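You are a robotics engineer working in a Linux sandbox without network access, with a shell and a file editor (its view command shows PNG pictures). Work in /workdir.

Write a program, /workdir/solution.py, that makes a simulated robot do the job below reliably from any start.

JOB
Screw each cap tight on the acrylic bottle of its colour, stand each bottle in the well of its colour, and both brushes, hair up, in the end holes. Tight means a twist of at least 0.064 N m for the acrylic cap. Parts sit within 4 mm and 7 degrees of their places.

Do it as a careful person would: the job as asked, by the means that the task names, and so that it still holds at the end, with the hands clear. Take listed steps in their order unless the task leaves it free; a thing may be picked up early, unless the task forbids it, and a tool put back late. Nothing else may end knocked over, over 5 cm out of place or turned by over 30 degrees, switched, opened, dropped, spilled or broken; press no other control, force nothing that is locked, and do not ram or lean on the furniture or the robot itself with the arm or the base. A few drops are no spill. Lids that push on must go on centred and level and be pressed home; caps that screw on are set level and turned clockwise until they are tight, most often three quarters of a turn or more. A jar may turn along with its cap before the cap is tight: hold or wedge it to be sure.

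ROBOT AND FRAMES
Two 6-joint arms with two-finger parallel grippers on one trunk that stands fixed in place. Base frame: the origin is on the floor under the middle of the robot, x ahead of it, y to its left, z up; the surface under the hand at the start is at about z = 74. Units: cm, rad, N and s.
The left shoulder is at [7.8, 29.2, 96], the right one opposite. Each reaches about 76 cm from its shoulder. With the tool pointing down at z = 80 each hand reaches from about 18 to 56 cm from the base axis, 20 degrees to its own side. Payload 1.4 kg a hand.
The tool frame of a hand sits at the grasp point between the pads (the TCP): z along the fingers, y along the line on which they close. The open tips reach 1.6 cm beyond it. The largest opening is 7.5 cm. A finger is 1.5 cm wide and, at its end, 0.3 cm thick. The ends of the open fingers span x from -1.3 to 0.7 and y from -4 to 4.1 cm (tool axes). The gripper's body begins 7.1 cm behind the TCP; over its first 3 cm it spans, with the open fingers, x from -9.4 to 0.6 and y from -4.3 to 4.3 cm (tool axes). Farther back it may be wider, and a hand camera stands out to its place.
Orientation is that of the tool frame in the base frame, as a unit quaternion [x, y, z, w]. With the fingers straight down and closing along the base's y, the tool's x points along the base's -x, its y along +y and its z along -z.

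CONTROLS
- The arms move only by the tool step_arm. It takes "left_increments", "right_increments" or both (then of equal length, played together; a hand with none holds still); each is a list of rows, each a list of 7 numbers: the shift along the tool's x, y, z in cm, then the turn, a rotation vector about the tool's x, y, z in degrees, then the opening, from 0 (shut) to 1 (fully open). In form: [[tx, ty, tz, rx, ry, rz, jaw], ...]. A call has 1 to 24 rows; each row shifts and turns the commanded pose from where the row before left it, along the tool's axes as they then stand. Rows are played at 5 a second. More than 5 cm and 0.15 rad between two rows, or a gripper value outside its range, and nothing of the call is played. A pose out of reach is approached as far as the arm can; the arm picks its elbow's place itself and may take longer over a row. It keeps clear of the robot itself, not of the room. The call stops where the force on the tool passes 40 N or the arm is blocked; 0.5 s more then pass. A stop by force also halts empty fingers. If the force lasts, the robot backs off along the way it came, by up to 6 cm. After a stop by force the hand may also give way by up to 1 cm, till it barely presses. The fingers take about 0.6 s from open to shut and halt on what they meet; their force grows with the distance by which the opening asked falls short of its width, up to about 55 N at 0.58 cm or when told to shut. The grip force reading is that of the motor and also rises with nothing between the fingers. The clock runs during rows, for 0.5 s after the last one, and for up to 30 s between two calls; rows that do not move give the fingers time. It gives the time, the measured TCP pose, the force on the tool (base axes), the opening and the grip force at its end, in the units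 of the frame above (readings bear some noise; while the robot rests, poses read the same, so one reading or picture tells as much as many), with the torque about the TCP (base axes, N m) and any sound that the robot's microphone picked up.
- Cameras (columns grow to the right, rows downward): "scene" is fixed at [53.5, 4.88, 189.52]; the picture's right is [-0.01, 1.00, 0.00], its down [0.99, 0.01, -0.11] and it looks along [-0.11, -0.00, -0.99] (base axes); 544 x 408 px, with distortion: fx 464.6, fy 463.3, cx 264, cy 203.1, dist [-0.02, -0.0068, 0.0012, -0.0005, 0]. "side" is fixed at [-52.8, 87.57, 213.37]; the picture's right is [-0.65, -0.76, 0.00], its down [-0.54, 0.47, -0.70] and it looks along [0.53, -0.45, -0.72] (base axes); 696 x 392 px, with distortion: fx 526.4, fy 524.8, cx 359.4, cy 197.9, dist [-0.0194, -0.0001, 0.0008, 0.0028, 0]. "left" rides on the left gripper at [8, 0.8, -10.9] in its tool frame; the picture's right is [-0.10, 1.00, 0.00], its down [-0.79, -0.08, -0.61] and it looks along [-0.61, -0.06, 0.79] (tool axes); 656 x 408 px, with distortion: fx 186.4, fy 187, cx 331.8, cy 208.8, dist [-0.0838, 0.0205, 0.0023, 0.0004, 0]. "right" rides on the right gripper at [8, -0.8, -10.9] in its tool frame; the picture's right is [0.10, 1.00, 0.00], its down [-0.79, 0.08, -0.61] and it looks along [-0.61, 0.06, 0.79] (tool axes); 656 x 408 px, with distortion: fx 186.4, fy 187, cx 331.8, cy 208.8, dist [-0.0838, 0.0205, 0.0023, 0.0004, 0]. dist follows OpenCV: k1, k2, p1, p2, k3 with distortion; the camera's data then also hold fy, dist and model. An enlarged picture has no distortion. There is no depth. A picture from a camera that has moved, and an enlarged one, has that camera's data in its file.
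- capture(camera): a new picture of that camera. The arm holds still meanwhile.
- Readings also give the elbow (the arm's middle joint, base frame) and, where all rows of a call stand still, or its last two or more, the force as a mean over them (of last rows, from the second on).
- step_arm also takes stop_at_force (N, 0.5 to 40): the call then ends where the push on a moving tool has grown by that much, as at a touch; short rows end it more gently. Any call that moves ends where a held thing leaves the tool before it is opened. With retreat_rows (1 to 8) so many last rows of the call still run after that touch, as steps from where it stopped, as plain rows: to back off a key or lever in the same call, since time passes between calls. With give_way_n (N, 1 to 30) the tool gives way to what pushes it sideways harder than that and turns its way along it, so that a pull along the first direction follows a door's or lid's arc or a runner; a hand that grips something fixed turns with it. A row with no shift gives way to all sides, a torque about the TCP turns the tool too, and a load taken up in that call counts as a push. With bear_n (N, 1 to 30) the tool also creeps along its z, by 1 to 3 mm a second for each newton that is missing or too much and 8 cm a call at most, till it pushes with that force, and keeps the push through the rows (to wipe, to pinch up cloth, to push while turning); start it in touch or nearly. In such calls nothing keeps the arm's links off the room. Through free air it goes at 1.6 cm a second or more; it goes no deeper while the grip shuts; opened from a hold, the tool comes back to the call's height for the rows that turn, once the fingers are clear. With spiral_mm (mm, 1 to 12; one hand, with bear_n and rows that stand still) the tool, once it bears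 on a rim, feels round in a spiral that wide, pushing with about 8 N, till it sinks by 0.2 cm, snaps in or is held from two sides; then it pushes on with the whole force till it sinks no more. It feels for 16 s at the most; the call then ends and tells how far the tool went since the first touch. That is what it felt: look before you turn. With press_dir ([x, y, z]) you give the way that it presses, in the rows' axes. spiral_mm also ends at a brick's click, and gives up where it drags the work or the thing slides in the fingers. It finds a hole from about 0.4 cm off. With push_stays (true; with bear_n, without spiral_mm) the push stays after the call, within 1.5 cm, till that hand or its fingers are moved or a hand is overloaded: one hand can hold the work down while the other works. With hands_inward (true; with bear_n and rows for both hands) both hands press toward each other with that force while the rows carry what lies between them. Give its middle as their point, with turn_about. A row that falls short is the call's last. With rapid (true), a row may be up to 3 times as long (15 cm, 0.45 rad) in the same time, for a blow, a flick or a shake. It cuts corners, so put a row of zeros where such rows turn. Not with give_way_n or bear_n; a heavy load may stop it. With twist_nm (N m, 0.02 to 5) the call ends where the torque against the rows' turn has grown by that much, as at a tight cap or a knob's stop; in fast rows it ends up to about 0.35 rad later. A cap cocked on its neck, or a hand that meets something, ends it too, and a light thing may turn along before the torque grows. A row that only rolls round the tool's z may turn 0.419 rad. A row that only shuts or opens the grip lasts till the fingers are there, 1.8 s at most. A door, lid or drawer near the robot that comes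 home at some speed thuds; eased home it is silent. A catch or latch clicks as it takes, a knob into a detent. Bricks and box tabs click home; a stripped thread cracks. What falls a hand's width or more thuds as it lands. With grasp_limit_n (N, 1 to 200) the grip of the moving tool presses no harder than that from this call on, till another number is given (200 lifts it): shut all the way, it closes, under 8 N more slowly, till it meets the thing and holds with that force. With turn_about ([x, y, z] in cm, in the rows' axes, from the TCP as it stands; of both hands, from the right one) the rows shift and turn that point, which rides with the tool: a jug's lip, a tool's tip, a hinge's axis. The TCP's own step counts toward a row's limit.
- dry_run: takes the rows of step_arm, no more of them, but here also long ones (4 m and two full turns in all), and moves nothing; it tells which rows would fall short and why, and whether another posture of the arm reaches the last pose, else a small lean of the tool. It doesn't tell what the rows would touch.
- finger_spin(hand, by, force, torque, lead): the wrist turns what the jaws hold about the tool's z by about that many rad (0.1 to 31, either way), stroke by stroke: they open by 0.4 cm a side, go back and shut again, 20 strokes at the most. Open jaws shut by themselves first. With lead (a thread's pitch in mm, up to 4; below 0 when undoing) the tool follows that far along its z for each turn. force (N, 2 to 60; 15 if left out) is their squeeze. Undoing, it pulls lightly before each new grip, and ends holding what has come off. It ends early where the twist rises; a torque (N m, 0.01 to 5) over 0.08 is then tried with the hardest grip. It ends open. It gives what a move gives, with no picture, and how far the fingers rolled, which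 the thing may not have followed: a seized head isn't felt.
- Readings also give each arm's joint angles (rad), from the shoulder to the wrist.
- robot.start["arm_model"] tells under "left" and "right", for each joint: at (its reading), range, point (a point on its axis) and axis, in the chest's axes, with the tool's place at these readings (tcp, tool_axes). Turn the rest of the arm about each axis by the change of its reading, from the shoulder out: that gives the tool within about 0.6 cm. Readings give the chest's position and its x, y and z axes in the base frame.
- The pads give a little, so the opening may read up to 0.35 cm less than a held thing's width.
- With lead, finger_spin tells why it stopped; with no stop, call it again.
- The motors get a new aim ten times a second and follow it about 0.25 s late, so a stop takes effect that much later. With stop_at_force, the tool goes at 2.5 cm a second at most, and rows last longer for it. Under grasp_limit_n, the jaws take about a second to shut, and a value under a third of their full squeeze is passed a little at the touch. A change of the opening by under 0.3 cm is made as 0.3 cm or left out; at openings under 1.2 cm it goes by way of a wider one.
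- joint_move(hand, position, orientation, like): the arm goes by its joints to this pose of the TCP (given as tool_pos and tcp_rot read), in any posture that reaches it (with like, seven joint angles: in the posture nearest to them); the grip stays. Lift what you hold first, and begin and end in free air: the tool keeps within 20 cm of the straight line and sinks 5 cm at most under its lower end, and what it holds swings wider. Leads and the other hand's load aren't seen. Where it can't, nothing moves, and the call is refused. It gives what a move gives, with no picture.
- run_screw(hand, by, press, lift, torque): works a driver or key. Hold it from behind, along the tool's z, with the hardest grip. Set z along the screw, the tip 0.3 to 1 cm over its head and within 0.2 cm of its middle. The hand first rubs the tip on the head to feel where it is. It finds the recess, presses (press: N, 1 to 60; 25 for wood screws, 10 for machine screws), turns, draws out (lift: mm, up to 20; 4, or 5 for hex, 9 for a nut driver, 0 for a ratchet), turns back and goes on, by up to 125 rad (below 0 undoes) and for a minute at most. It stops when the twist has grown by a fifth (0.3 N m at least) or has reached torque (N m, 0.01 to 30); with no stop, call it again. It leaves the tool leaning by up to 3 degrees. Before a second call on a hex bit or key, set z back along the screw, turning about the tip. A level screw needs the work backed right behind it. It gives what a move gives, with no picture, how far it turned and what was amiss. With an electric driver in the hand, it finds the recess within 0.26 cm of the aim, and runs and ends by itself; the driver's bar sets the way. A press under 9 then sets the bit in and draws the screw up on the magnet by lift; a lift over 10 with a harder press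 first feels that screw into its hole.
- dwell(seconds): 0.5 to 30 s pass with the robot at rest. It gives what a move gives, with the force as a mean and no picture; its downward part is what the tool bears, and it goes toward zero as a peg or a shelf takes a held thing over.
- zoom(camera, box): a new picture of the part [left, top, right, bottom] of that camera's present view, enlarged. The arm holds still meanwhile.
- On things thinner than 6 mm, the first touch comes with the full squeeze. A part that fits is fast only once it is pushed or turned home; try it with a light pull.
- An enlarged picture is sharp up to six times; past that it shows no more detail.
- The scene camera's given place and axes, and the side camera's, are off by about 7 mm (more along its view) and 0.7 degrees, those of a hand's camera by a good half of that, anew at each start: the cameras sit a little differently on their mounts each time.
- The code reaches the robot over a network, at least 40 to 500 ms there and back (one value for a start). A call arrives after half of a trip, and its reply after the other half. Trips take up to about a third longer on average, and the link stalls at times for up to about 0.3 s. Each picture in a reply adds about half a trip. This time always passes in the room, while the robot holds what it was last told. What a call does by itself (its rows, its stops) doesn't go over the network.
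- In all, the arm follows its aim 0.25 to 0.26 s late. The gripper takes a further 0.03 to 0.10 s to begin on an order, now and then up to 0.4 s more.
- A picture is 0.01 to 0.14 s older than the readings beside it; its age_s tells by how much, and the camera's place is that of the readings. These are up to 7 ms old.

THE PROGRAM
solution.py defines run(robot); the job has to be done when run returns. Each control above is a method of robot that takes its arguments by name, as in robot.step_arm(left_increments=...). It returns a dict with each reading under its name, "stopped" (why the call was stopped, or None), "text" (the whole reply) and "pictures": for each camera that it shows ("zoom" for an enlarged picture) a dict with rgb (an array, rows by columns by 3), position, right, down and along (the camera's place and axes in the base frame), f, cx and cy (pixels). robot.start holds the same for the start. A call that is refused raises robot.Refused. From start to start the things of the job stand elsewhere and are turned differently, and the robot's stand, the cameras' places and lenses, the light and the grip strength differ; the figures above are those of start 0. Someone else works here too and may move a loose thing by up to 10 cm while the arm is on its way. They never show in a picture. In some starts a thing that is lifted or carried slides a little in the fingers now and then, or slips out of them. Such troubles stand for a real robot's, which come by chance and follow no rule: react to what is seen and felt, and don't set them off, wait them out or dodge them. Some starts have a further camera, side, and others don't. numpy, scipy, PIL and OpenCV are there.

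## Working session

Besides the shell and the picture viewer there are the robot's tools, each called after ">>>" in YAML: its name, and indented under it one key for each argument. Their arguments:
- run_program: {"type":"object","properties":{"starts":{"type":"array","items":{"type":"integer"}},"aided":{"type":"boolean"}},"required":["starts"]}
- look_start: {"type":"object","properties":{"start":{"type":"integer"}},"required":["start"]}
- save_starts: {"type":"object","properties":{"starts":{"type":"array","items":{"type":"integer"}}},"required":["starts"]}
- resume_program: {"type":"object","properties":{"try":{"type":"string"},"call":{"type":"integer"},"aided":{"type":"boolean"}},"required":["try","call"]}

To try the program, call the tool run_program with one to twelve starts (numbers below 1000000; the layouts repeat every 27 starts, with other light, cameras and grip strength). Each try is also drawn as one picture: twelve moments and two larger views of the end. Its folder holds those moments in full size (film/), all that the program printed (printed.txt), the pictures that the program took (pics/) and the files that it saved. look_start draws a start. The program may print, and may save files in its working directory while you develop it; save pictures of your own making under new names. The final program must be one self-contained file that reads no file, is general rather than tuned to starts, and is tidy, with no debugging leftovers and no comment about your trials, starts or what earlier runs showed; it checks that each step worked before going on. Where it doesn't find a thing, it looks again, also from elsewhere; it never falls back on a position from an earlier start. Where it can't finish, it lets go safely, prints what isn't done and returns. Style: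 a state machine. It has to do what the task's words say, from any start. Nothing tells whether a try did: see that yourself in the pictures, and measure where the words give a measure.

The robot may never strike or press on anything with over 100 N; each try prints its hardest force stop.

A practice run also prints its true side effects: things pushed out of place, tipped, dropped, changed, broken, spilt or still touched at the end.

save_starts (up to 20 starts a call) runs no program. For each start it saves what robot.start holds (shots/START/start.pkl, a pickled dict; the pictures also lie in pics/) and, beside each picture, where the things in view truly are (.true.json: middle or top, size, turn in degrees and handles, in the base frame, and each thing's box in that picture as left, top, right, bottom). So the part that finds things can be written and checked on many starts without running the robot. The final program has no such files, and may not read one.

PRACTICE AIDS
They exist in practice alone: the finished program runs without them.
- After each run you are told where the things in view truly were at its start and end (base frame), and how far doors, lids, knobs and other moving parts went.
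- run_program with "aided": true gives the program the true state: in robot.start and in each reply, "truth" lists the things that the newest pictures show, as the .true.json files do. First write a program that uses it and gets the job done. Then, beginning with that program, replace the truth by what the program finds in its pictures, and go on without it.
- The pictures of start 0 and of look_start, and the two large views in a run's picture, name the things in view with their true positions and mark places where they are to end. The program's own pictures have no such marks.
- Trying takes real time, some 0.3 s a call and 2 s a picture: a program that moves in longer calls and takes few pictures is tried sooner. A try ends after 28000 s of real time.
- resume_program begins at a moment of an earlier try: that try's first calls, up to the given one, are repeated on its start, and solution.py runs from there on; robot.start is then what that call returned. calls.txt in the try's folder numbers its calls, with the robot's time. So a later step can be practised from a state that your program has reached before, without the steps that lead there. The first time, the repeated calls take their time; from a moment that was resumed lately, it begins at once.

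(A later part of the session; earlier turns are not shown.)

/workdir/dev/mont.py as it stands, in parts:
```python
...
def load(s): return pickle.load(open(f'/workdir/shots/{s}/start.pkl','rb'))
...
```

View /workdir/view/mont0.png

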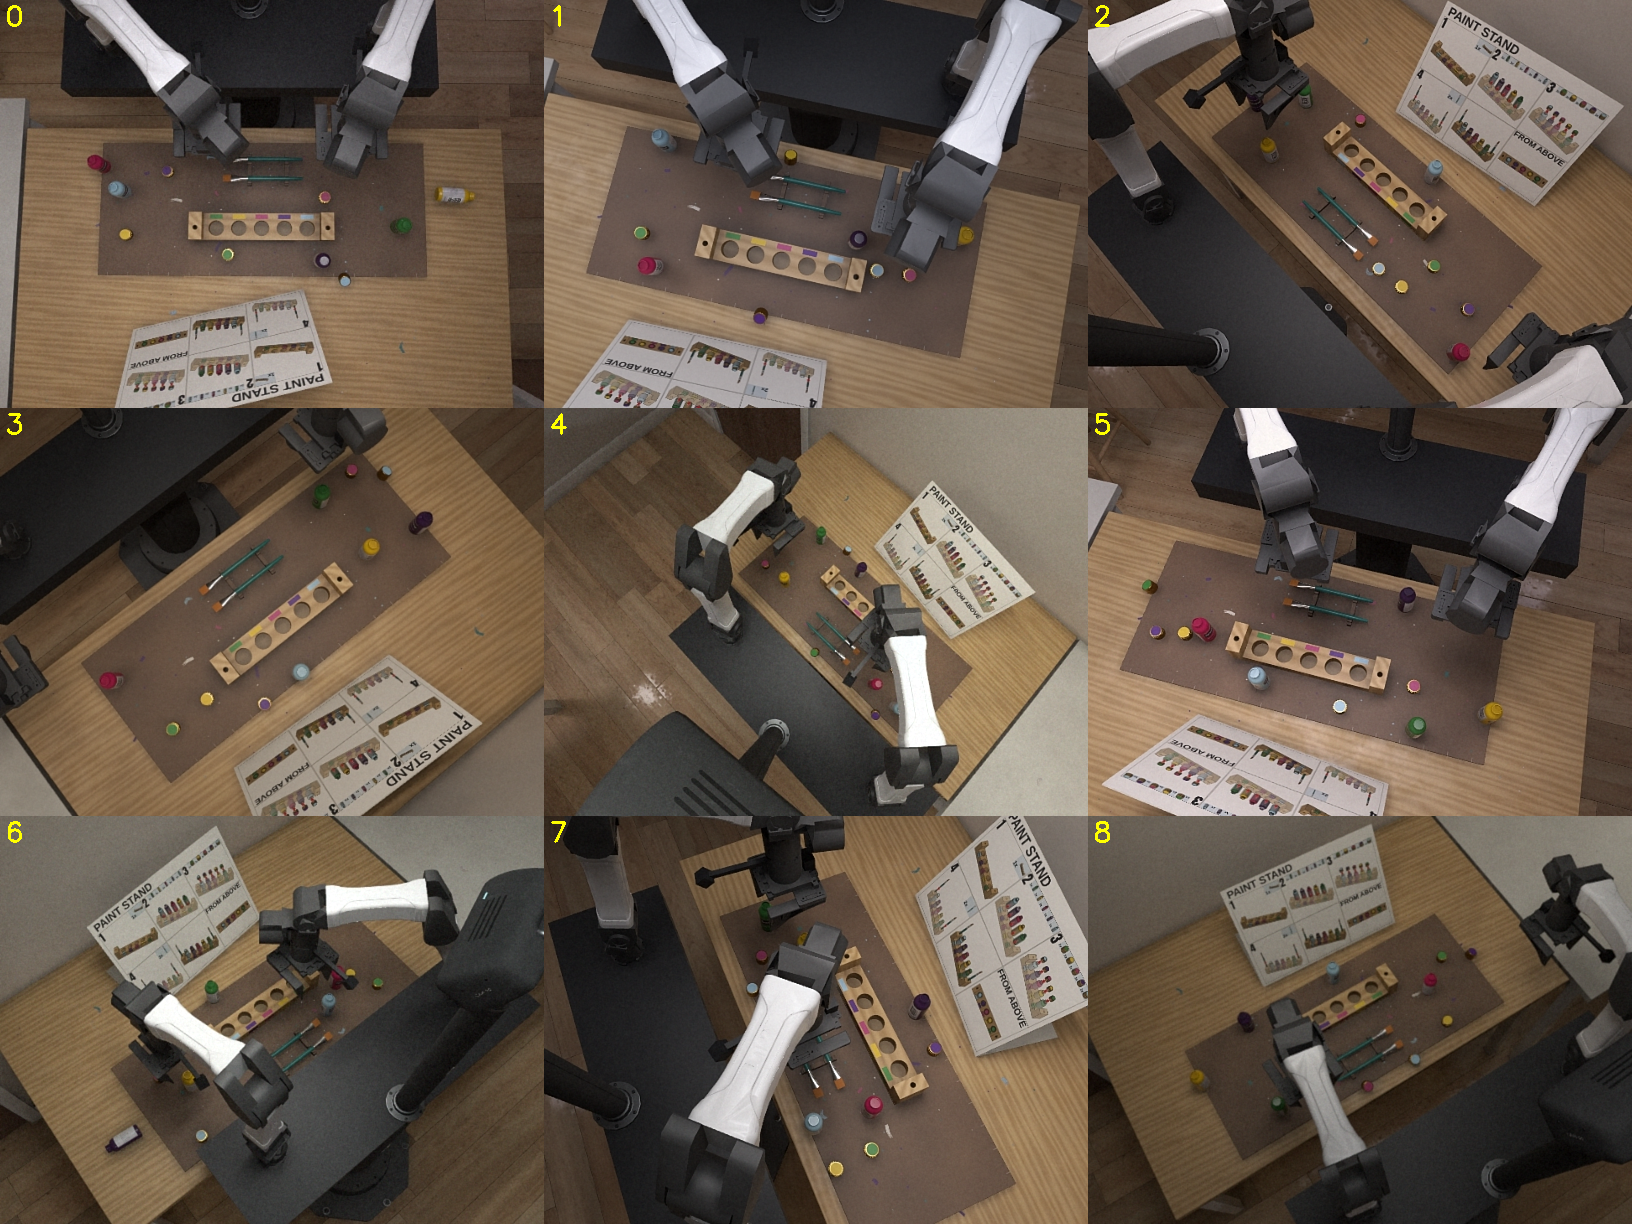

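View /workdir/view/mont1.png

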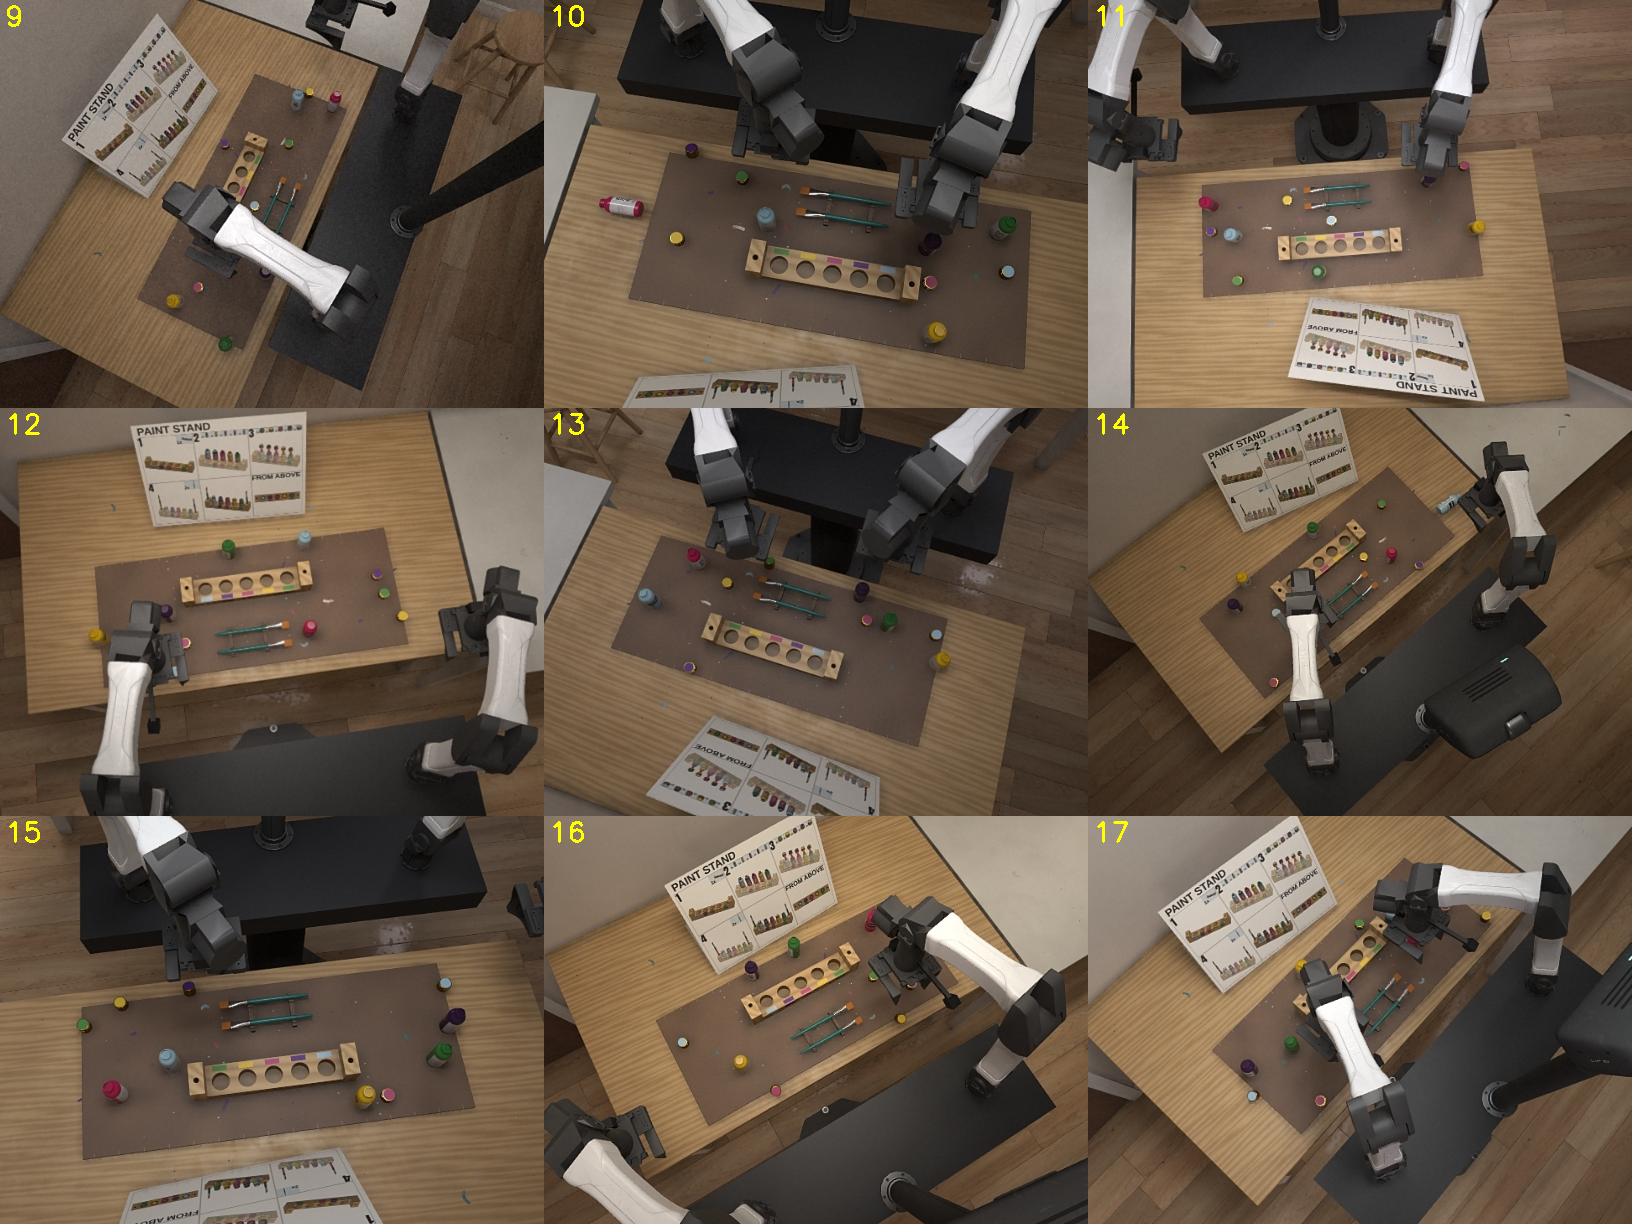

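View /workdir/view/mont2.png

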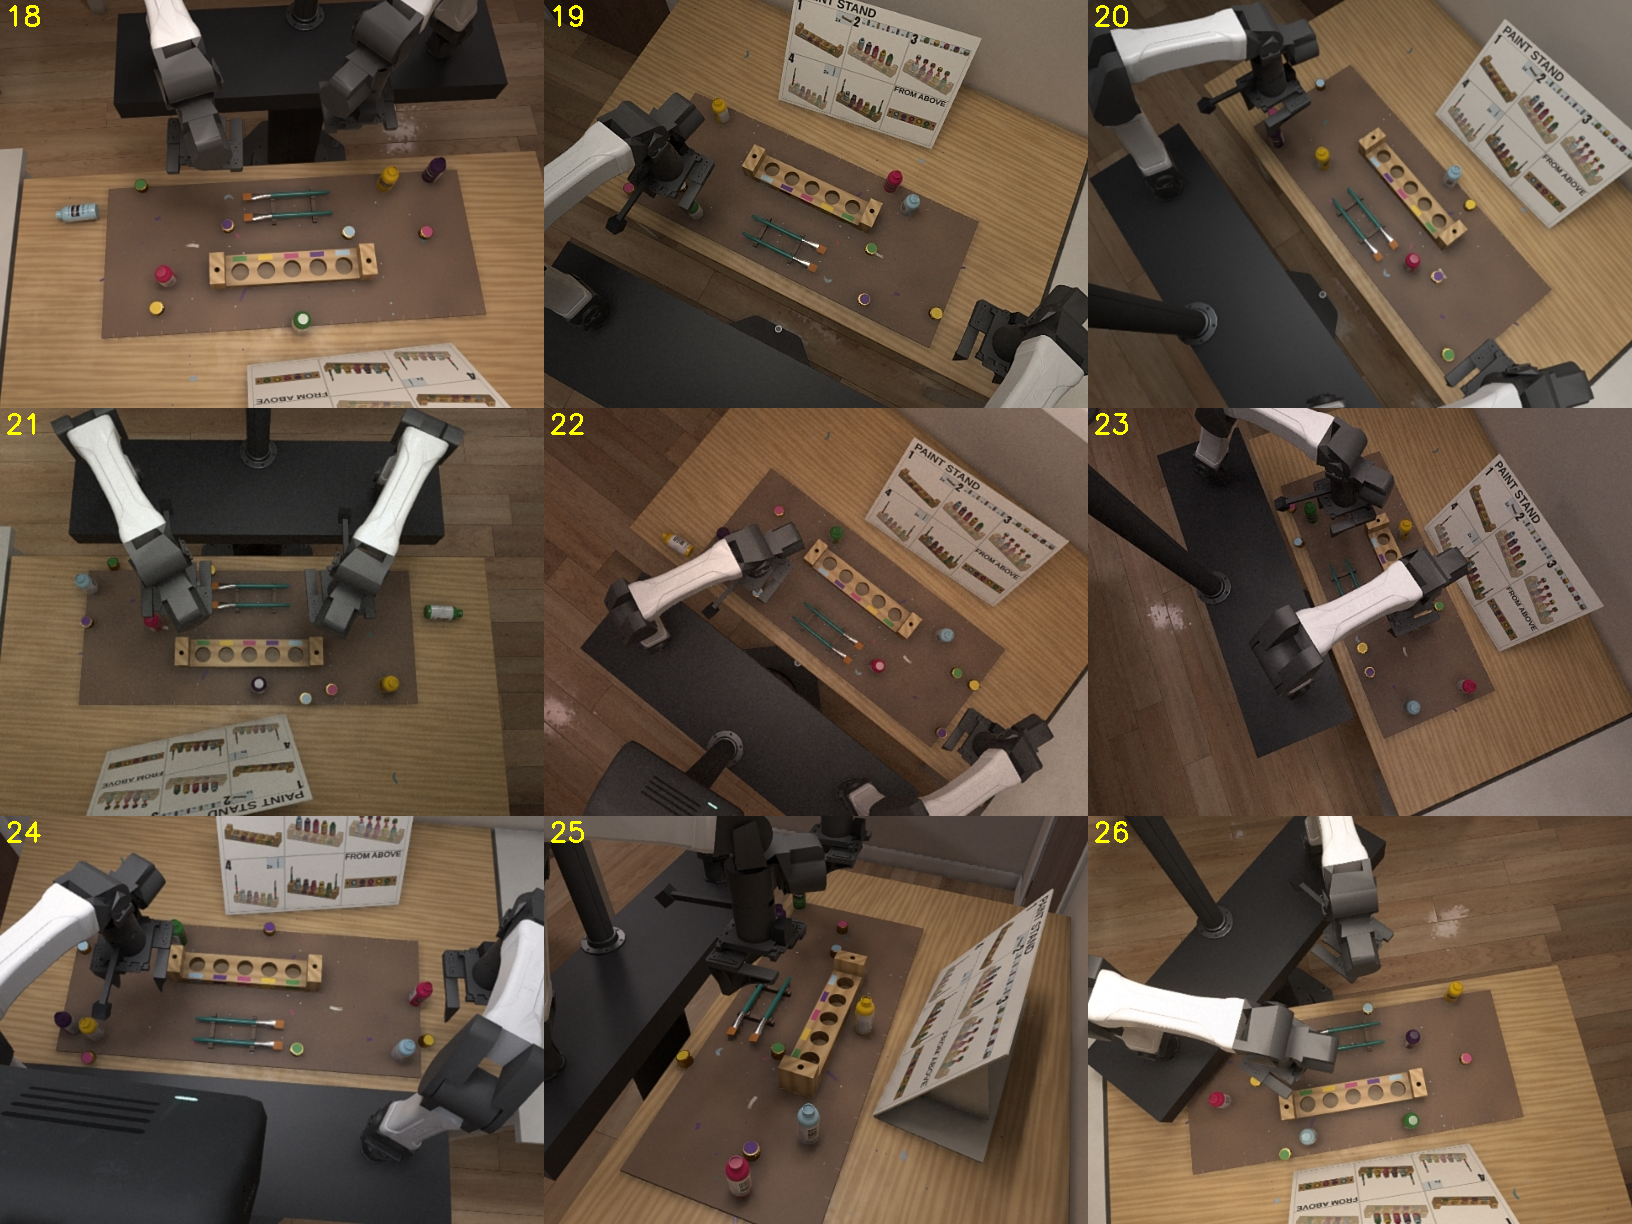

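```bash
cd /workdir; cat > dev/truth.py <<'E'
import json,glob,numpy as np
def truth(s):
    out=[]
    for f in sorted(glob.glob(f'/workdir/shots/{s}/pics/*.true.json')):
        for t in json.load(open(f))['things']:
            if not any(o['name']==t['name'] and np.allclose(o['centre'],t['centre'],atol=.15) for o in out): out.append(t)
    return out
if __name__=='__main__':
  for s in range(30):
    T=truth(s)
    print('==',s)
    for n in ['acrylic bottle','acrylic cap','shader brush','paint stand','painting board']:
        print('  ',n[-6:],' '.join('(%g,%g,%g%s%s)'%(*t['centre'],(' y%g'%t['yaw']) if (t['tilt'] or n[:3]!='acr') else '',(' T%g'%t['tilt']) if t['tilt'] else '') for t in T if t['name']==n))
    o=[t for t in T if t['name'] not in ['acrylic bottle','acrylic cap','shader brush','paint stand','painting board']]
    if o: print(o)
E
python3 dev/truth.py
```

```text
== 0
   bottle (39,-31,79) (55.5,17.2,79) (32.7,-36.3,79) (39.6,49.9,75.7 y176 T90) (47.3,35.9,79)
   ic cap (60.1,22.9,75.5 y9 T22) (34,-20.2,75.6) (40.3,18.3,75.6) (49.6,-29.9,75.6) (54.3,-5.1,75.6)
    brush (31,3.3,76.3 y-1 T90) (35.8,3.3,76.3 y-1 T90)
    stand (47.6,3,77.9 y-90)
    board (43,3,75.1 y-90)
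== 1
   bottle (28.8,-26.7,79) (40.6,17.3,79) (54.8,-22.6,79) (35.3,37.7,79) (30.9,28.3,79)
   ic cap (45.7,22.7,75.6) (60,1.3,75.5 y-79 T26) (45.2,29.4,75.6) (26,-0.1,75.5 y169 T26) (48.7,-27.1,75.6)
    brush (31,3.3,76.3 y-1 T90) (35.8,3.3,76.3 y-1 T90)
    stand (47.6,3,77.9 y-90)
    board (43,3,75.1 y-90)
== 2
   bottle (57.5,-4.3,79) (40.7,41.3,79) (30.7,-35,79) (33.7,27.5,79) (50.5,33.1,79)
   ic cap (32.1,-11,75.6) (39.5,-31,75.6) (56.4,19,75.6) (32.8,-17.4,75.6) (41.4,-19.4,75.6)
    brush (31,3.3,76.3 y-1 T90) (35.8,3.3,76.3 y-1 T90)
    stand (47.6,3,77.9 y-90)
    board (43,3,75.1 y-90)
== 3
   bottle (63.1,-0.4,79) (54.3,41,79) (39.6,-32.8,79) (51.8,28.1,79) (35.9,27.6,79)
   ic cap (40,43.4,75.6 y177 T26) (63.8,-10.6,75.6) (35,37.8,75.6) (55.2,-19.7,75.6) (55.7,-29.3,75.6)
    brush (36,3.3,76.3 y-1 T90) (40.8,3.3,76.3 y-1 T90)
    stand (52.6,3,77.9 y-90)
    board (48,3,75.1 y-90)
== 4
   bottle (26.4,-21.4,79) (51.9,17.5,79) (27,-11.7,79) (31,33.4,79) (51.4,36.2,79)
   ic cap (55,26.3,75.5 y-22 T25) (20.5,-18.6,75.4 y-142 T16) (30.6,43.2,75.6) (35.5,-13.6,75.6) (21,8.9,75.5 y-61 T23)
    brush (26,8.3,76.3 y-1 T90) (30.8,8.3,76.3 y-1 T90)
    stand (42.6,8,77.9 y-90)
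    board (38,8,75.1 y-90)
[{'name': 'paint stand leaflet', 'centre': [69.7, -1.3, 87.3], 'size': [42.0, 19.3, 26.5], 'yaw': -99.0, 'tilt': 0, 'foot_top_z': [74.0, 100.5], 'box': [88, 246, 294, 390]}]
== 5
   bottle (54.4,-15.8,79) (29.6,10.1,79) (47.2,-30.7,79) (49.6,31.7,79) (56.1,17.7,79)
   ic cap (55.5,1.8,75.6) (49.7,-41.6,75.6) (47.5,15.8,75.6) (48.4,-35.5,75.6) (39.8,-47.7,75.5 y85 T20)
    brush (31,-6.7,76.3 y-1 T90) (35.8,-6.7,76.3 y-1 T90)
    stand (47.6,-7,77.9 y-90)
    board (43,-7,75.1 y-90)
== 6
   bottle (27,-5.4,79) (31.7,55.2,75.7 y175 T90) (31.5,-12.6,79) (32.6,34.3,79) (48.9,15.6,79)
   ic cap (20.6,40,75.6) (17.3,-7.5,75.6) (39.4,39.6,75.6) (31,-17.3,75.6) (24.3,-21.1,75.6)
    brush (21,8.3,76.3 y-1 T90) (25.8,8.3,76.3 y-1 T90)
    stand (37.6,8,77.9 y-90)
    board (33,8,75.1 y-90)
[{'name': 'paint stand leaflet', 'centre': [67.9, 11.7, 87.3], 'size': [42.0, 19.3, 26.5], 'yaw': -82.0, 'tilt': 0, 'foot_top_z': [74.0, 100.5], 'box': [159, 230, 335, 374]}]
== 7
   bottle (27.4,-16.2,79) (57.9,-2.5,79) (39.3,-17.8,79) (41.2,20.1,79) (36.3,30.8,79)
   ic cap (26.9,16.4,75.6) (57.4,-11.6,75.6) (31.7,23.1,75.6) (28.2,-25.5,75.6) (36.1,-25,75.6)
    brush (31,-1.7,76.3 y-1 T90) (35.8,-1.7,76.3 y-1 T90)
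    stand (47.6,-2,77.9 y-90)
    board (43,-2,75.1 y-90)
== 8
   bottle (61.7,3.9,79) (61.5,30.5,79) (45.3,-16.2,79) (53.8,47.6,79) (37.5,33.8,79)
   ic cap (30.6,-1.9,75.4 y4 T18) (47.9,-32.6,75.5 y33 T22) (31,12.3,75.5 y-162 T25) (34.8,-15.1,75.6) (51.3,-24.9,75.6)
    brush (36,8.3,76.3 y-1 T90) (40.8,8.3,76.3 y-1 T90)
    stand (52.6,8,77.9 y-90)
    board (48,8,75.1 y-90)
== 9
   bottle (37,-26,79) (24.3,26.7,79) (26.2,-30.2,79) (43.4,43.7,79) (26.2,47.7,79)
   ic cap (35.3,10.2,75.6) (52,-4.1,75.6) (39.9,38,75.6) (35,-31.7,75.6) (33.9,-12.3,75.6)
    brush (26,8.3,76.3 y-1 T90) (30.8,8.3,76.3 y-1 T90)
    stand (42.6,8,77.9 y-90)
    board (38,8,75.1 y-90)
== 10
   bottle (39.3,-7,79) (38.7,26.5,79) (41,-38.5,75.7 y0 T90) (56,29,79) (32.8,40.9,79)
   ic cap (41.1,43.1,75.6) (25.7,-26.8,75.4 y-63 T18) (46,27.8,75.6) (45.8,-24.9,75.6) (30.1,-14.5,75.6)
    brush (31,8.3,76.3 y-1 T90) (35.8,8.3,76.3 y-1 T90)
    stand (47.6,8,77.9 y-90)
    board (43,8,75.1 y-90)
== 11
   bottle (52.8,-31.8,79) (41,24.7,79) (43.3,-38.6,79) (55.9,36.5,79) (64.7,-8.4,79)
   ic cap (50.4,-4.1,75.6) (50.9,-38.8,75.6) (37.2,36.1,75.6) (43.5,-16.5,75.6) (65.5,-31.6,75.6)
    brush (41,-1.7,76.3 y-1 T90) (45.8,-1.7,76.3 y-1 T90)
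    stand (57.6,-2,77.9 y-90)
    board (53,-2,75.1 y-90)
== 12
   bottle (67.4,-13.9,79) (52.7,24.2,79) (43.4,-11.4,79) (49,42.3,79) (67.8,6.3,79)
   ic cap (37.7,24.1,75.6) (56,-32,75.6) (44.7,20.8,75.6) (43.8,-36.5,75.6) (50.6,-32.9,75.6)
    brush (41,3.3,76.3 y-1 T90) (45.8,3.3,76.3 y-1 T90)
    stand (57.6,3,77.9 y-90)
    board (53,3,75.1 y-90)
== 13
   bottle (50.1,-35.7,79) (32.6,14.7,79) (36.6,-28.4,79) (43.8,37.4,79) (38.1,23.2,79)
   ic cap (37,35.7,75.6) (63.2,-20.3,75.6) (38.5,18.1,75.6) (39.6,-19.2,75.6) (31,-10.6,75.5 y-49 T25)
    brush (36,-1.7,76.3 y-1 T90) (40.8,-1.7,76.3 y-1 T90)
    stand (52.6,-2,77.9 y-90)
    board (48,-2,75.1 y-90)
== 14
   bottle (41,-52.8,75.8 y176 T90) (58.9,21.7,79) (39.5,-25.4,79) (63.8,14.5,79) (62,-12.3,79)
   ic cap (49.5,13.5,75.6) (31.7,-30.7,75.6) (33.2,27.7,75.6) (45.4,-19.2,75.6) (55.2,-35.7,75.6)
    brush (36,-6.7,76.3 y-1 T90) (40.8,-6.7,76.3 y-1 T90)
    stand (52.6,-7,77.9 y-90)
    board (48,-7,75.1 y-90)
== 15
   bottle (42.6,-27.6,79) (41.7,31.4,79) (47.6,-38.9,79) (55.1,10.1,79) (48.6,26.9,79)
   ic cap (32.4,32.9,75.6) (25.8,-22.8,75.5 y-150 T21) (54.9,15.5,75.6) (27.4,-37.9,75.6) (31.5,-46,75.6)
    brush (31,-6.7,76.3 y-1 T90) (35.8,-6.7,76.3 y-1 T90)
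    stand (47.6,-7,77.9 y-90)
    board (43,-7,75.1 y-90)
== 16
   bottle (51.1,-53.3,75.8 y1 T90) (62.5,3.1,79) (59,-34.2,79) (40.9,17.6,79) (62.9,-10.5,79)
   ic cap (54.5,28.9,75.6) (37.7,-34.2,75.6) (30.7,13.4,75.4 y144 T19) (30.8,-26.1,75.4 y-104 T20) (45,-26.2,75.6)
    brush (36,-6.7,76.3 y-1 T90) (40.8,-6.7,76.3 y-1 T90)
    stand (52.6,-7,77.9 y-90)
    board (48,-7,75.1 y-90)
== 17
   bottle (48.5,-22.5,79) (47.5,34.7,79) (39,-20.4,79) (56,5.8,79) (43.6,22.9,79)
   ic cap (42.3,39.2,75.4 y-114 T15) (39.7,-36.2,75.6) (28.4,28.5,75.6) (29.1,-41.9,75.6) (54.4,-15.8,75.6)
    brush (31,-1.7,76.3 y-1 T90) (35.8,-1.7,76.3 y-1 T90)
    stand (47.6,-2,77.9 y-90)
    board (43,-2,75.1 y-90)
== 18
   bottle (37.3,-53.3,75.7 y-177 T90) (33,26.1,79) (53.2,-33.1,79) (34.5,15.5,79) (63.9,-6.1,79)
   ic cap (45.4,6,75.6) (42.3,-20.2,75.6) (46.4,22.8,75.6) (59.2,-35.4,75.6) (31.7,-39.2,75.6)
    brush (36,-6.7,76.3 y-1 T90) (40.8,-6.7,76.3 y-1 T90)
    stand (52.6,-7,77.9 y-90)
    board (48,-7,75.1 y-90)
== 19
   bottle (59.3,-19.8,79) (45.5,40.3,79) (63,-13.9,79) (61,32.5,79) (35.5,25.5,79)
   ic cap (39.9,32.1,75.6) (34.7,-19.3,75.6) (33.6,42.9,75.6) (39.1,-35.2,75.6) (46.2,-16,75.6)
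    brush (36,3.3,76.3 y-1 T90) (40.8,3.3,76.3 y-1 T90)
    stand (52.6,3,77.9 y-90)
    board (48,3,75.1 y-90)
== 20
   bottle (62.8,-6.1,79) (34.1,29.8,79) (40.9,-16.7,79) (40,17.3,79) (43.3,37.3,79)
   ic cap (53.3,37,75.6) (44.2,-22.9,75.6) (37.8,37.2,75.6) (62.5,-14.2,75.6) (34.6,-37.7,75.6)
    brush (36,-1.7,76.3 y-1 T90) (40.8,-1.7,76.3 y-1 T90)
    stand (52.6,-2,77.9 y-90)
    board (48,-2,75.1 y-90)
== 21
   bottle (26.1,-40.9,79) (50.1,0.2,79) (35.4,-24.5,79) (50,30,79) (32.5,45.4,75.8 y177 T90)
   ic cap (53.2,11.2,75.6) (34.9,-41,75.6) (51.1,17.3,75.6) (21.8,-11.8,75.6) (20.2,-35.7,75.3 y-169 T14)
    brush (26,-1.7,76.3 y-1 T90) (30.8,-1.7,76.3 y-1 T90)
    stand (42.6,-2,77.9 y-90)
    board (38,-2,75.1 y-90)
[{'name': 'paint stand leaflet', 'centre': [70.3, -12.1, 87.3], 'size': [42.0, 19.3, 26.5], 'yaw': -78.0, 'tilt': 0, 'foot_top_z': [74.0, 100.5], 'box': [137, 240, 322, 395]}]
== 22
   bottle (51.5,-26.2,79) (36.5,35,79) (34.5,-17.3,79) (27.2,44.3,75.7 y-174 T90) (54.9,12.3,79)
   ic cap (30.3,19.2,75.6) (31.3,-41.4,75.6) (51.1,28.5,75.6) (46.5,-40.6,75.6) (46.2,-35.2,75.6)
    brush (31,-1.7,76.3 y-1 T90) (35.8,-1.7,76.3 y-1 T90)
    stand (47.6,-2,77.9 y-90)
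    board (43,-2,75.1 y-90)
== 23
   bottle (31.1,-46.9,79) (36.8,12.4,79) (46.5,-47.6,79) (49.5,-1,79) (26.6,14,79)
   ic cap (20.2,8,75.4 y82 T14) (24.7,-34.5,75.6) (22,19.3,75.6) (25.4,-27.7,75.6) (49.9,-25,75.6)
    brush (26,-11.7,76.3 y-1 T90) (30.8,-11.7,76.3 y-1 T90)
    stand (42.6,-12,77.9 y-90)
    board (38,-12,75.1 y-90)
[{'name': 'paint stand leaflet', 'centre': [67.9, -21.1, 87.3], 'size': [42.0, 19.3, 26.5], 'yaw': -85.0, 'tilt': 0, 'foot_top_z': [74.0, 100.5], 'box': [178, 239, 343, 389]}]
== 24
   bottle (26.3,-37,79) (26.9,34.8,79) (39.4,-41,79) (25.9,29.3,79) (50,14,79)
   ic cap (46.2,35.9,75.6) (54.2,-6.7,75.6) (20.3,30.1,75.4 y115 T15) (29.7,-42.9,75.4 y128 T18) (25.5,-14.7,75.6)
    brush (26,-1.7,76.3 y-1 T90) (30.8,-1.7,76.3 y-1 T90)
    stand (42.6,-2,77.9 y-90)
    board (38,-2,75.1 y-90)
== 25
   bottle (47.6,-20.9,79) (22.4,27.2,79) (41,-32.7,79) (49.5,5.1,79) (22.2,40.8,79)
   ic cap (37.3,25.4,75.6) (40.1,-27,75.6) (35.8,34.7,75.6) (20.4,-14.3,75.4 y-83 T15) (36.2,-6.5,75.6)
    brush (26,3.3,76.3 y-1 T90) (30.8,3.3,76.3 y-1 T90)
    stand (42.6,3,77.9 y-90)
    board (38,3,75.1 y-90)
[{'name': 'paint stand leaflet', 'centre': [68.5, 6.8, 87.3], 'size': [42.0, 19.3, 26.5], 'yaw': -96.0, 'tilt': 0, 'foot_top_z': [74.0, 100.5], 'box': [181, 226, 368, 365]}]
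== 26
   bottle (43.6,-27.5,79) (50.3,5.3,79) (21.8,-33,79) (52.2,21.5,79) (60.7,-11,79)
   ic cap (36.8,6.1,75.6) (19.2,-15.3,75.6) (63.9,9.6,75.6) (25.2,-24.6,75.6) (41.4,-34.1,75.6)
    brush (34.8,-1.9,76.3 y-46 T90) (38.2,-5.3,76.3 y-46 T90)
    stand (46.4,-13.9,77.9 y-135)
    board (43.1,-10.6,75.1 y-135)
[{'name': 'paint stand leaflet', 'centre': [67.1, -28.5, 87.3], 'size': [42.0, 19.3, 26.5], 'yaw': -136.0, 'tilt': 0, 'foot_top_z': [74.0, 100.5], 'box': [81, 231, 308, 389]}]
== 27
   bottle (39,-31,79) (55.5,17.2,79) (32.7,-36.3,79) (39.6,49.9,75.7 y176 T90) (47.3,35.9,79)
   ic cap (60.1,22.9,75.5 y9 T22) (34,-20.2,75.6) (40.3,18.3,75.6) (49.6,-29.9,75.6) (54.3,-5.1,75.6)
    brush (31,3.3,76.3 y-1 T90) (35.8,3.3,76.3 y-1 T90)
    stand (47.6,3,77.9 y-90)
    board (43,3,75.1 y-90)
== 28
   bottle (28.8,-26.7,79) (40.6,17.3,79) (54.8,-22.6,79) (35.3,37.7,79) (30.9,28.3,79)
   ic cap (45.7,22.7,75.6) (60,1.3,75.5 y-79 T26) (45.2,29.4,75.6) (26,-0.1,75.5 y169 T26) (48.7,-27.1,75.6)
    brush (31,3.3,76.3 y-1 T90) (35.8,3.3,76.3 y-1 T90)
    stand (47.6,3,77.9 y-90)
    board (43,3,75.1 y-90)
== 29
   bottle (57.5,-4.3,79) (40.7,41.3,79) (30.7,-35,79) (33.7,27.5,79) (50.5,33.1,79)
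   ic cap (32.1,-11,75.6) (39.5,-31,75.6) (56.4,19,75.6) (32.8,-17.4,75.6) (41.4,-19.4,75.6)
    brush (31,3.3,76.3 y-1 T90) (35.8,3.3,76.3 y-1 T90)
    stand (47.6,3,77.9 y-90)
    board (43,3,75.1 y-90)
```

```bash
cd /workdir; cat > solution.py <<'E'
import time, os, pickle, numpy as np
def run(robot):
    print(os.getcwd(), os.listdir('.'), [a for a in dir(robot) if not a.startswith('_')])
    def show(tag, r, t0):
        print('---', tag, 'real %.2f' % (time.time()-t0), 'keys', [k for k in r if k not in ('text',)], 'pics', {c:(p['rgb'].shape, p.get('f'), p.get('cx'), p.get('cy')) for c,p in r['pictures'].items()})
        print(r['text'])
    t0=time.time(); r=robot.step_arm(left_increments=[[0,2,-1,0,0,0,1]]*8, right_increments=[[0,-4,-1,0,0,0,1]]*8); show('step',r,t0)
    t0=time.time(); r=robot.capture(camera='scene'); show('cap',r,t0)
    for box in ([180,190,271,258],[255,190,346,258],[215,140,306,208],[80,140,180,215],[295,235,386,303],[385,170,485,245],[110,280,340,408]):
        t0=time.time(); r=robot.zoom(camera='scene', box=box); show('zoom',r,t0)
    t0=time.time(); r=robot.zoom(camera='left', box=[228,130,428,280]); show('zoom',r,t0)
    print({k:v for k,v in r['pictures']['zoom'].items() if k!='rgb'})
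    t0=time.time(); r=robot.dry_run(left_increments=[[-40,0,0,0,0,0,1]]); show('dry',r,t0)
    t0=time.time(); r=robot.dwell(seconds=0.5); show('dwell',r,t0)
    t0=time.time(); r=robot.joint_move(hand='left', position=[35,15,95], orientation=[0,1,0,0]); show('jm',r,t0)
    t0=time.time(); r=robot.step_arm(left_increments=[[0,0,0,0,0,0,0]]*4); show('shut',r,t0)
    t0=time.time(); r=robot.capture(camera='left'); show('cap',r,t0)
    t0=time.time(); r=robot.finger_spin(hand='left', by=3.0, force=10, torque=0.1, lead=3); show('spin',r,t0)
    print(r.get('truth'))
    open('note.txt','w').write('x')
E
```

```text
(no output)
```

>>> run_program:
  starts: [0]
  aided: true

```text
start 0: the program ran to its end; ended at 8 s after 16 calls; force stops 0; side effects: none; picture: runs/004_start0/film.png
truly, at the start (base frame, cm): acrylic bottle middle [39.0, -31.0, 79.0], turned 178.0 degrees; acrylic bottle middle [55.5, 17.2, 79.0], turned -157.0 degrees; acrylic bottle middle [32.7, -36.3, 79.0], turned 143.0 degrees; acrylic bottle middle [39.6, 49.9, 75.7], turned 176.0 degrees; acrylic bottle middle [47.3, 35.9, 79.0], turned 0.0 degrees; shader brush middle [31.0, 3.3, 76.3], turned -1.0 degrees; shader brush middle [35.8, 3.3, 76.3], turned -1.0 degrees; acrylic cap middle [60.1, 22.9, 75.5], turned 9.0 degrees; acrylic cap middle [34.0, -20.2, 75.6], turned 165.0 degrees; acrylic cap middle [40.3, 18.3, 75.6], turned 125.0 degrees; acrylic cap middle [49.6, -29.9, 75.6], turned 10.0 degrees; acrylic cap middle [54.3, -5.1, 75.6], turned -61.0 degrees; painting board middle [43.0, 3.0, 75.1], turned -90.0 degrees; paint stand middle [47.6, 3.0, 77.9], turned -90.0 degrees
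truly, at the end (base frame, cm): acrylic bottle middle [39.0, -31.0, 79.0], turned 178.0 degrees; acrylic bottle middle [55.5, 17.2, 79.0], turned -157.0 degrees; acrylic bottle middle [32.7, -36.3, 79.0], turned 143.0 degrees; acrylic bottle middle [39.6, 49.9, 75.7], turned 176.0 degrees; acrylic bottle middle [47.3, 35.9, 79.0], turned 0.0 degrees; shader brush middle [31.0, 3.3, 76.3], turned -1.0 degrees; shader brush middle [35.8, 3.3, 76.3], turned -1.0 degrees; acrylic cap middle [60.1, 22.9, 75.5], turned 9.0 degrees; acrylic cap middle [34.0, -20.2, 75.6], turned 165.0 degrees; acrylic cap middle [40.3, 18.3, 75.6], turned 125.0 degrees; acrylic cap middle [49.6, -29.9, 75.6], turned 10.0 degrees; acrylic cap middle [54.3, -5.1, 75.6], turned -61.0 degrees; paint stand middle [47.6, 3.0, 77.9], turned -90.0 degrees; painting board middle [43.0, 3.0, 75.1], turned -90.0 degrees
.8
left_joint angles: [0.424, 0.363, 0.0, 1.511, 1.269, 1.576, 0.415]
left_elbow: [16.4, 25.3, 120.7]
right_tool_pos: [26.55, -14.52, 99.63]
right_tcp_rot: [0.0, 1.0, 0.001, 0.006]
right_ft_force: [2.2, 0.2, -0.4]
right_mean force: [1.61, 0.79, -0.08]
right_moment: [-0.04, -0.02, -0.05]
right_finger_gap: 7.5
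right_gripper_force: 0.0
right_joint angles: [0.559, 0.072, 0.0, 1.686, 1.374, 1.576, 0.559]
right_elbow: [9.29, -27.91, 122.29]
chest position: [0.01, -0.0, 96.0]
chest axes: [[1.0, 0.0, 0.0], [0.0, 1.0, 0.0], [0.0, 0.0, 1.0]]
fingers rolled: 0.0
strokes: 0
stopped: the jaws are shut, and hold nothing
[{'name': 'acrylic bottle', 'centre': [39.0, -31.0, 79.0], 'size': [3.5, 3.5, 8.8], 'yaw': 178.0, 'tilt': 0, 'foot_top_z': [74.6, 83.4]}, {'name': 'acrylic bottle', 'centre': [55.5, 17.2, 79.0], 'size': [3.5, 3.5, 8.8], 'yaw': -157.0, 'tilt': 0, 'foot_top_z': [74.6, 83.4]}, {'name': 'acrylic bottle', 'centre': [32.7, -36.3, 79.0], 'size': [3.5, 3.5, 8.8], 'yaw': 143.0, 'tilt': 0, 'foot_top_z': [74.6, 83.4]}, {'name': 'acrylic bottle', 'centre': [39.6, 49.9, 75.7], 'size': [3.5, 3.5, 8.8], 'yaw': 176.0, 'tilt': 90, 'foot_top_z': [73.5, 77.8]}, {'name': 'acrylic bottle', 'centre': [47.3, 35.9, 79.0], 'size': [3.5, 3.5, 8.8], 'yaw': 0.0, 'tilt': 0, 'foot_top_z': [74.6, 83.4]}, {'name': 'shader brush', 'centre': [31.0, 3.3, 76.3], 'size': [1.1, 1.8, 19.5], 'yaw': -1.0, 'tilt': 90, 'foot_top_z': [75.4, 77.1]}, {'name': 'shader brush', 'centre': [35.8, 3.3, 76.3], 'size': [1.1, 1.8, 19.5], 'yaw': -1.0, 'tilt': 90, 'foot_top_z': [75.4, 77.1]}, {'name': 'acrylic cap', 'centre': [60.1, 22.9, 75.5], 'size': [2.8, 2.8, 2.1], 'yaw': 9.0, 'tilt': 22, 'foot_top_z': [73.9, 77.0]}, {'name': 'acrylic cap', 'centre': [34.0, -20.2, 75.6], 'size': [2.8, 2.8, 2.1], 'yaw': 165.0, 'tilt': 0, 'foot_top_z': [74.6, 76.7]}, {'name': 'acrylic cap', 'centre': [40.3, 18.3, 75.6], 'size': [2.8, 2.8, 2.1], 'yaw': 125.0, 'tilt': 0, 'foot_top_z': [74.6, 76.7]}, {'name': 'acrylic cap', 'centre': [49.6, -29.9, 75.6], 'size': [2.8, 2.8, 2.1], 'yaw': 10.0, 'tilt': 0, 'foot_top_z': [74.6, 76.7]}, {'name': 'acrylic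 cap', 'centre': [54.3, -5.1, 75.6], 'size': [2.8, 2.8, 2.1], 'yaw': -61.0, 'tilt': 0, 'foot_top_z': [74.6, 76.7]}, {'name': 'paint stand', 'centre': [47.6, 3.0, 77.9], 'size': [33.6, 6.4, 6.6], 'yaw': -90.0, 'tilt': 0, 'foot_top_z': [74.6, 81.2]}, {'name': 'painting board', 'centre': [43.0, 3.0, 75.1], 'size': [80.0, 33.0, 2.3], 'yaw': -90.0, 'tilt': 0, 'foot_top_z': [74.0, 76.3]}]
```

```bash
cd /workdir; ls -R runs/004_start0 | head -80; cat runs/004_start0/calls.txt; grep -v -E '^(left|right|chest|t:)' runs/004_start0/printed.txt | cut -c1-900 | head -60; sed -n 2,25p runs/004_start0/printed.txt | cut -c1-300
```

```text
runs/004_start0:
calls.txt
film
film.png
note.txt
pics
printed.txt
solution.py

runs/004_start0/film:
00_0s.png
01_0s.png
02_1s.png
03_1s.png
04_1s.png
05_1s.png
06_8s.png
07_8s.png
08_8s.png
09_8s.png
10_8s.png
11_8s.png

runs/004_start0/pics:
000_left.json
000_left.png
000_right.json
000_right.png
000_scene.json
000_scene.png
000_side.json
000_side.png
002_scene.json
002_scene.png
003_zoom.json
003_zoom.png
004_zoom.json
004_zoom.png
005_zoom.json
005_zoom.png
006_zoom.json
006_zoom.png
007_zoom.json
007_zoom.png
008_zoom.json
008_zoom.png
009_zoom.json
009_zoom.png
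010_zoom.json
010_zoom.png
015_left.json
015_left.png
1 1.0 s step_arm
2 1.0 s capture
3 1.1 s zoom
4 1.2 s zoom
5 1.3 s zoom
6 1.4 s zoom
7 1.5 s zoom
8 1.8 s zoom
9 1.9 s zoom
10 2.0 s zoom
11 2.1 s dry_run
12 3.1 s dwell
13 4.1 s joint_move
14 5.9 s step_arm
15 6.0 s capture
16 8.1 s finger_spin
/workdir/runs/004_start0 ['.link', 'solution.py', 'printed.txt', 'pics'] ['Refused', 'start']
--- step real 0.49 keys ['stopped', 't', 'left_tool_pos', 'left_tcp_rot', 'left_ft_force', 'left_moment', 'left_finger_gap', 'left_gripper_force', 'left_joint angles', 'left_elbow', 'left hand out of reach, approached as far as the arm can', 'right_tool_pos', 'right_tcp_rot', 'right_ft_force', 'right_moment', 'right_finger_gap', 'right_gripper_force', 'right_joint angles', 'right_elbow', "left joints allow a turn about the tool's z of", "right joints allow a turn about the tool's z of", 'chest position', 'chest axes', 'truth', 'pictures'] pics {}
--- cap real 0.56 keys ['stopped', 'taken', 'truth', 'pictures'] pics {'scene': ((408, 544, 3), 464.6, 264.0, 203.1)}
taken
--- zoom real 0.39 keys ['stopped', '5.98 times; it has an f, cx and cy of its own', 'truth', 'pictures'] pics {'zoom': ((410, 544, 3), 2776.5, 502.1, 79.4)}
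5.98 times; it has an f, cx and cy of its own
--- zoom real 0.42 keys ['stopped', '5.97 times; it has an f, cx and cy of its own', 'truth', 'pictures'] pics {'zoom': ((410, 544, 3), 2773.9, 53.7, 79.5)}
5.97 times; it has an f, cx and cy of its own
--- zoom real 0.37 keys ['stopped', '5.98 times; it has an f, cx and cy of its own', 'truth', 'pictures'] pics {'zoom': ((410, 544, 3), 2776.5, 292.8, 379.3)}
5.98 times; it has an f, cx and cy of its own
--- zoom real 0.47 keys ['stopped', '5.41 times; it has an f, cx and cy of its own', 'truth', 'pictures'] pics {'zoom': ((410, 544, 3), 2511.6, 998.2, 344.2)}
5.41 times; it has an f, cx and cy of its own
--- zoom real 0.46 keys ['stopped', '5.96 times; it has an f, cx and cy of its own', 'truth', 'pictures'] pics {'zoom': ((410, 544, 3), 2768.8, -184.7, -189.5)}
5.96 times; it has an f, cx and cy of its own
--- zoom real 0.44 keys ['stopped', '5.38 times; it has an f, cx and cy of its own', 'truth', 'pictures'] pics {'zoom': ((410, 544, 3), 2499.0, -651.9, 181.6)}
5.38 times; it has an f, cx and cy of its own
--- zoom real 0.41 keys ['stopped', '2.35 times; it has an f, cx and cy of its own', 'truth', 'pictures'] pics {'zoom': ((410, 544, 3), 1093.4, 364.1, -97.9)}
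2.35 times; it has an f, cx and cy of its own
--- zoom real 0.49 keys ['stopped', '2.65 times; it has an f, cx and cy of its own', 'truth', 'pictures'] pics {'zoom': ((412, 656, 3), 493.5, 339.1, 217.4)}
2.65 times; it has an f, cx and cy of its own
{'position': array([ 19.67,  23.14, 114.28]), 'right': array([0.1019, 0.9948, 0.0059]), 'down': array([ 0.7819, -0.0837,  0.6178]), 'along': array([ 0.615 , -0.0584, -0.7864]), 'f': 493.5, 'cx': 339.1, 'cy': 217.4, 'age_s': 0.021}
--- dry real 0.13 keys ['stopped', 'left hand would fall short', 'truth', 'pictures'] pics {}
--- dwell real 0.34 keys ['stopped', 't', 'left_tool_pos', 'left_tcp_rot', 'left_ft_force', 'left_mean force', 'left_moment', 'left_finger_gap', 'left_gripper_force', 'left_joint angles', 'left_elbow', 'right_tool_pos', 'right_tcp_rot', 'right_ft_force', 'right_mean force', 'right_moment', 'right_finger_gap', 'right_gripper_force', 'right_joint angles', 'right_elbow', 'chest position', 'chest axes', 'truth', 'pictures'] pics {}
--- jm real 0.42 keys ['stopped', 't', 'left_tool_pos', 'left_tcp_rot', 'left_ft_force', 'left_moment', 'left_finger_gap', 'left_gripper_force', 'left_joint angles', 'left_elbow', 'right_tool_pos', 'right_tcp_rot', 'right_ft_force', 'right_moment', 'right_finger_gap', 'right_gripper_force', 'right_joint angles', 'right_elbow', 'chest position', 'chest axes', 'truth', 'pictures'] pics {}
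--- shut real 0.58 keys ['stopped', 't', 'left_tool_pos', 'left_tcp_rot', 'left_ft_force', 'left_mean force', 'left_moment', 'left_finger_gap', 'left_gripper_force', 'left_joint angles', 'left_elbow', 'right_tool_pos', 'right_tcp_rot', 'right_ft_force', 'right_mean force', 'right_moment', 'right_finger_gap', 'right_gripper_force', 'right_joint angles', 'right_elbow', "left joints allow a turn about the tool's z of", 'chest position', 'chest axes', 'truth', 'pictures'] pics {}
--- cap real 0.55 keys ['stopped', 'taken', 'truth', 'pictures'] pics {'left': ((408, 656, 3), 186.4, 331.8, 208.8)}
taken
--- spin real 0.81 keys ['stopped', 't', 'left_tool_pos', 'left_tcp_rot', 'left_ft_force', 'left_mean force', 'left_moment', 'left_finger_gap', 'left_gripper_force', 'left_joint angles', 'left_elbow', 'right_tool_pos', 'right_tcp_rot', 'right_ft_force', 'right_mean force', 'right_moment', 'right_finger_gap', 'right_gripper_force', 'right_joint angles', 'right_elbow', 'chest position', 'chest axes', 'fingers rolled', 'strokes', 'truth', 'pictures'] pics {}
fingers rolled: 0.0
strokes: 0
stopped: the jaws are shut, and hold nothing
[{'name': 'acrylic bottle', 'centre': [39.0, -31.0, 79.0], 'size': [3.5, 3.5, 8.8], 'yaw': 178.0, 'tilt': 0, 'foot_top_z': [74.6, 83.4]}, {'name': 'acrylic bottle', 'centre': [55.5, 17.2, 79.0], 'size': [3.5, 3.5, 8.8], 'yaw': -157.0, 'tilt': 0, 'foot_top_z': [74.6, 83.4]}, {'name': 'acrylic bottle', 'centre': [32.7, -36.3, 79.0], 'size': [3.5, 3.5, 8.8], 'yaw': 143.0, 'tilt': 0, 'foot_top_z': [74.6, 83.4]}, {'name': 'acrylic bottle', 'centre': [39.6, 49.9, 75.7], 'size': [3.5, 3.5, 8.8], 'yaw': 176.0, 'tilt': 90, 'foot_top_z': [73.5, 77.8]}, {'name': 'acrylic bottle', 'centre': [47.3, 35.9, 79.0], 'size': [3.5, 3.5, 8.8], 'yaw': 0.0, 'tilt': 0, 'foot_top_z':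 [74.6, 83.4]}, {'name': 'shader brush', 'centre': [31.0, 3.3, 76.3], 'size': [1.1, 1.8, 19.5], 'yaw': -1.0, 'tilt': 90, 'foot_top_z': [75.4, 77.1]}, {'name': 'shader brush', 'centre': [35.8, 3.3, 76.3], 'size': [1.1, 1.8, 19.5], 'ya
--- step real 0.49 keys ['stopped', 't', 'left_tool_pos', 'left_tcp_rot', 'left_ft_force', 'left_moment', 'left_finger_gap', 'left_gripper_force', 'left_joint angles', 'left_elbow', 'left hand out of reach, approached as far as the arm can', 'right_tool_pos', 'right_tcp_rot', 'right_ft_force', 'righ
t: 1.0
left_tool_pos: [27.87, 22.24, 103.44]
left_tcp_rot: [-0.003, 1.0, 0.002, 0.005]
left_ft_force: [0.3, 0.0, -1.9]
left_moment: [0.0, -0.03, 0.07]
left_finger_gap: 7.5
left_gripper_force: 0.1
left_joint angles: [0.291, 0.019, 0.0, 1.588, 1.527, 1.578, 0.295]
left_elbow: [8.38, 29.31, 122.4]
left hand out of reach, approached as far as the arm can: row 2 (row 2: joint 4 at its end (1 is at the shoulder); short by 1.1 cm and 0.0 rad)
right_tool_pos: [26.59, -14.36, 99.61]
right_tcp_rot: [0.008, 1.0, 0.002, 0.007]
right_ft_force: [2.7, 2.1, 1.8]
right_moment: [0.04, -0.02, -0.07]
right_finger_gap: 7.5
right_gripper_force: 0.0
right_joint angles: [0.56, 0.073, 0.0, 1.684, 1.372, 1.576, 0.574]
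right_elbow: [9.29, -27.91, 122.29]
left joints allow a turn about the tool's z of: [1.92, -1.222]
right joints allow a turn about the tool's z of: [1.571, -2.793]
chest position: [0.01, -0.0, 96.0]
chest axes: [[1.0, 0.0, 0.0], [0.0, 1.0, 0.0], [0.0, 0.0, 1.0]]
--- cap real 0.56 keys ['stopped', 'taken', 'truth', 'pictures'] pics {'scene': ((408, 544, 3), 464.6, 264.0, 203.1)}
```

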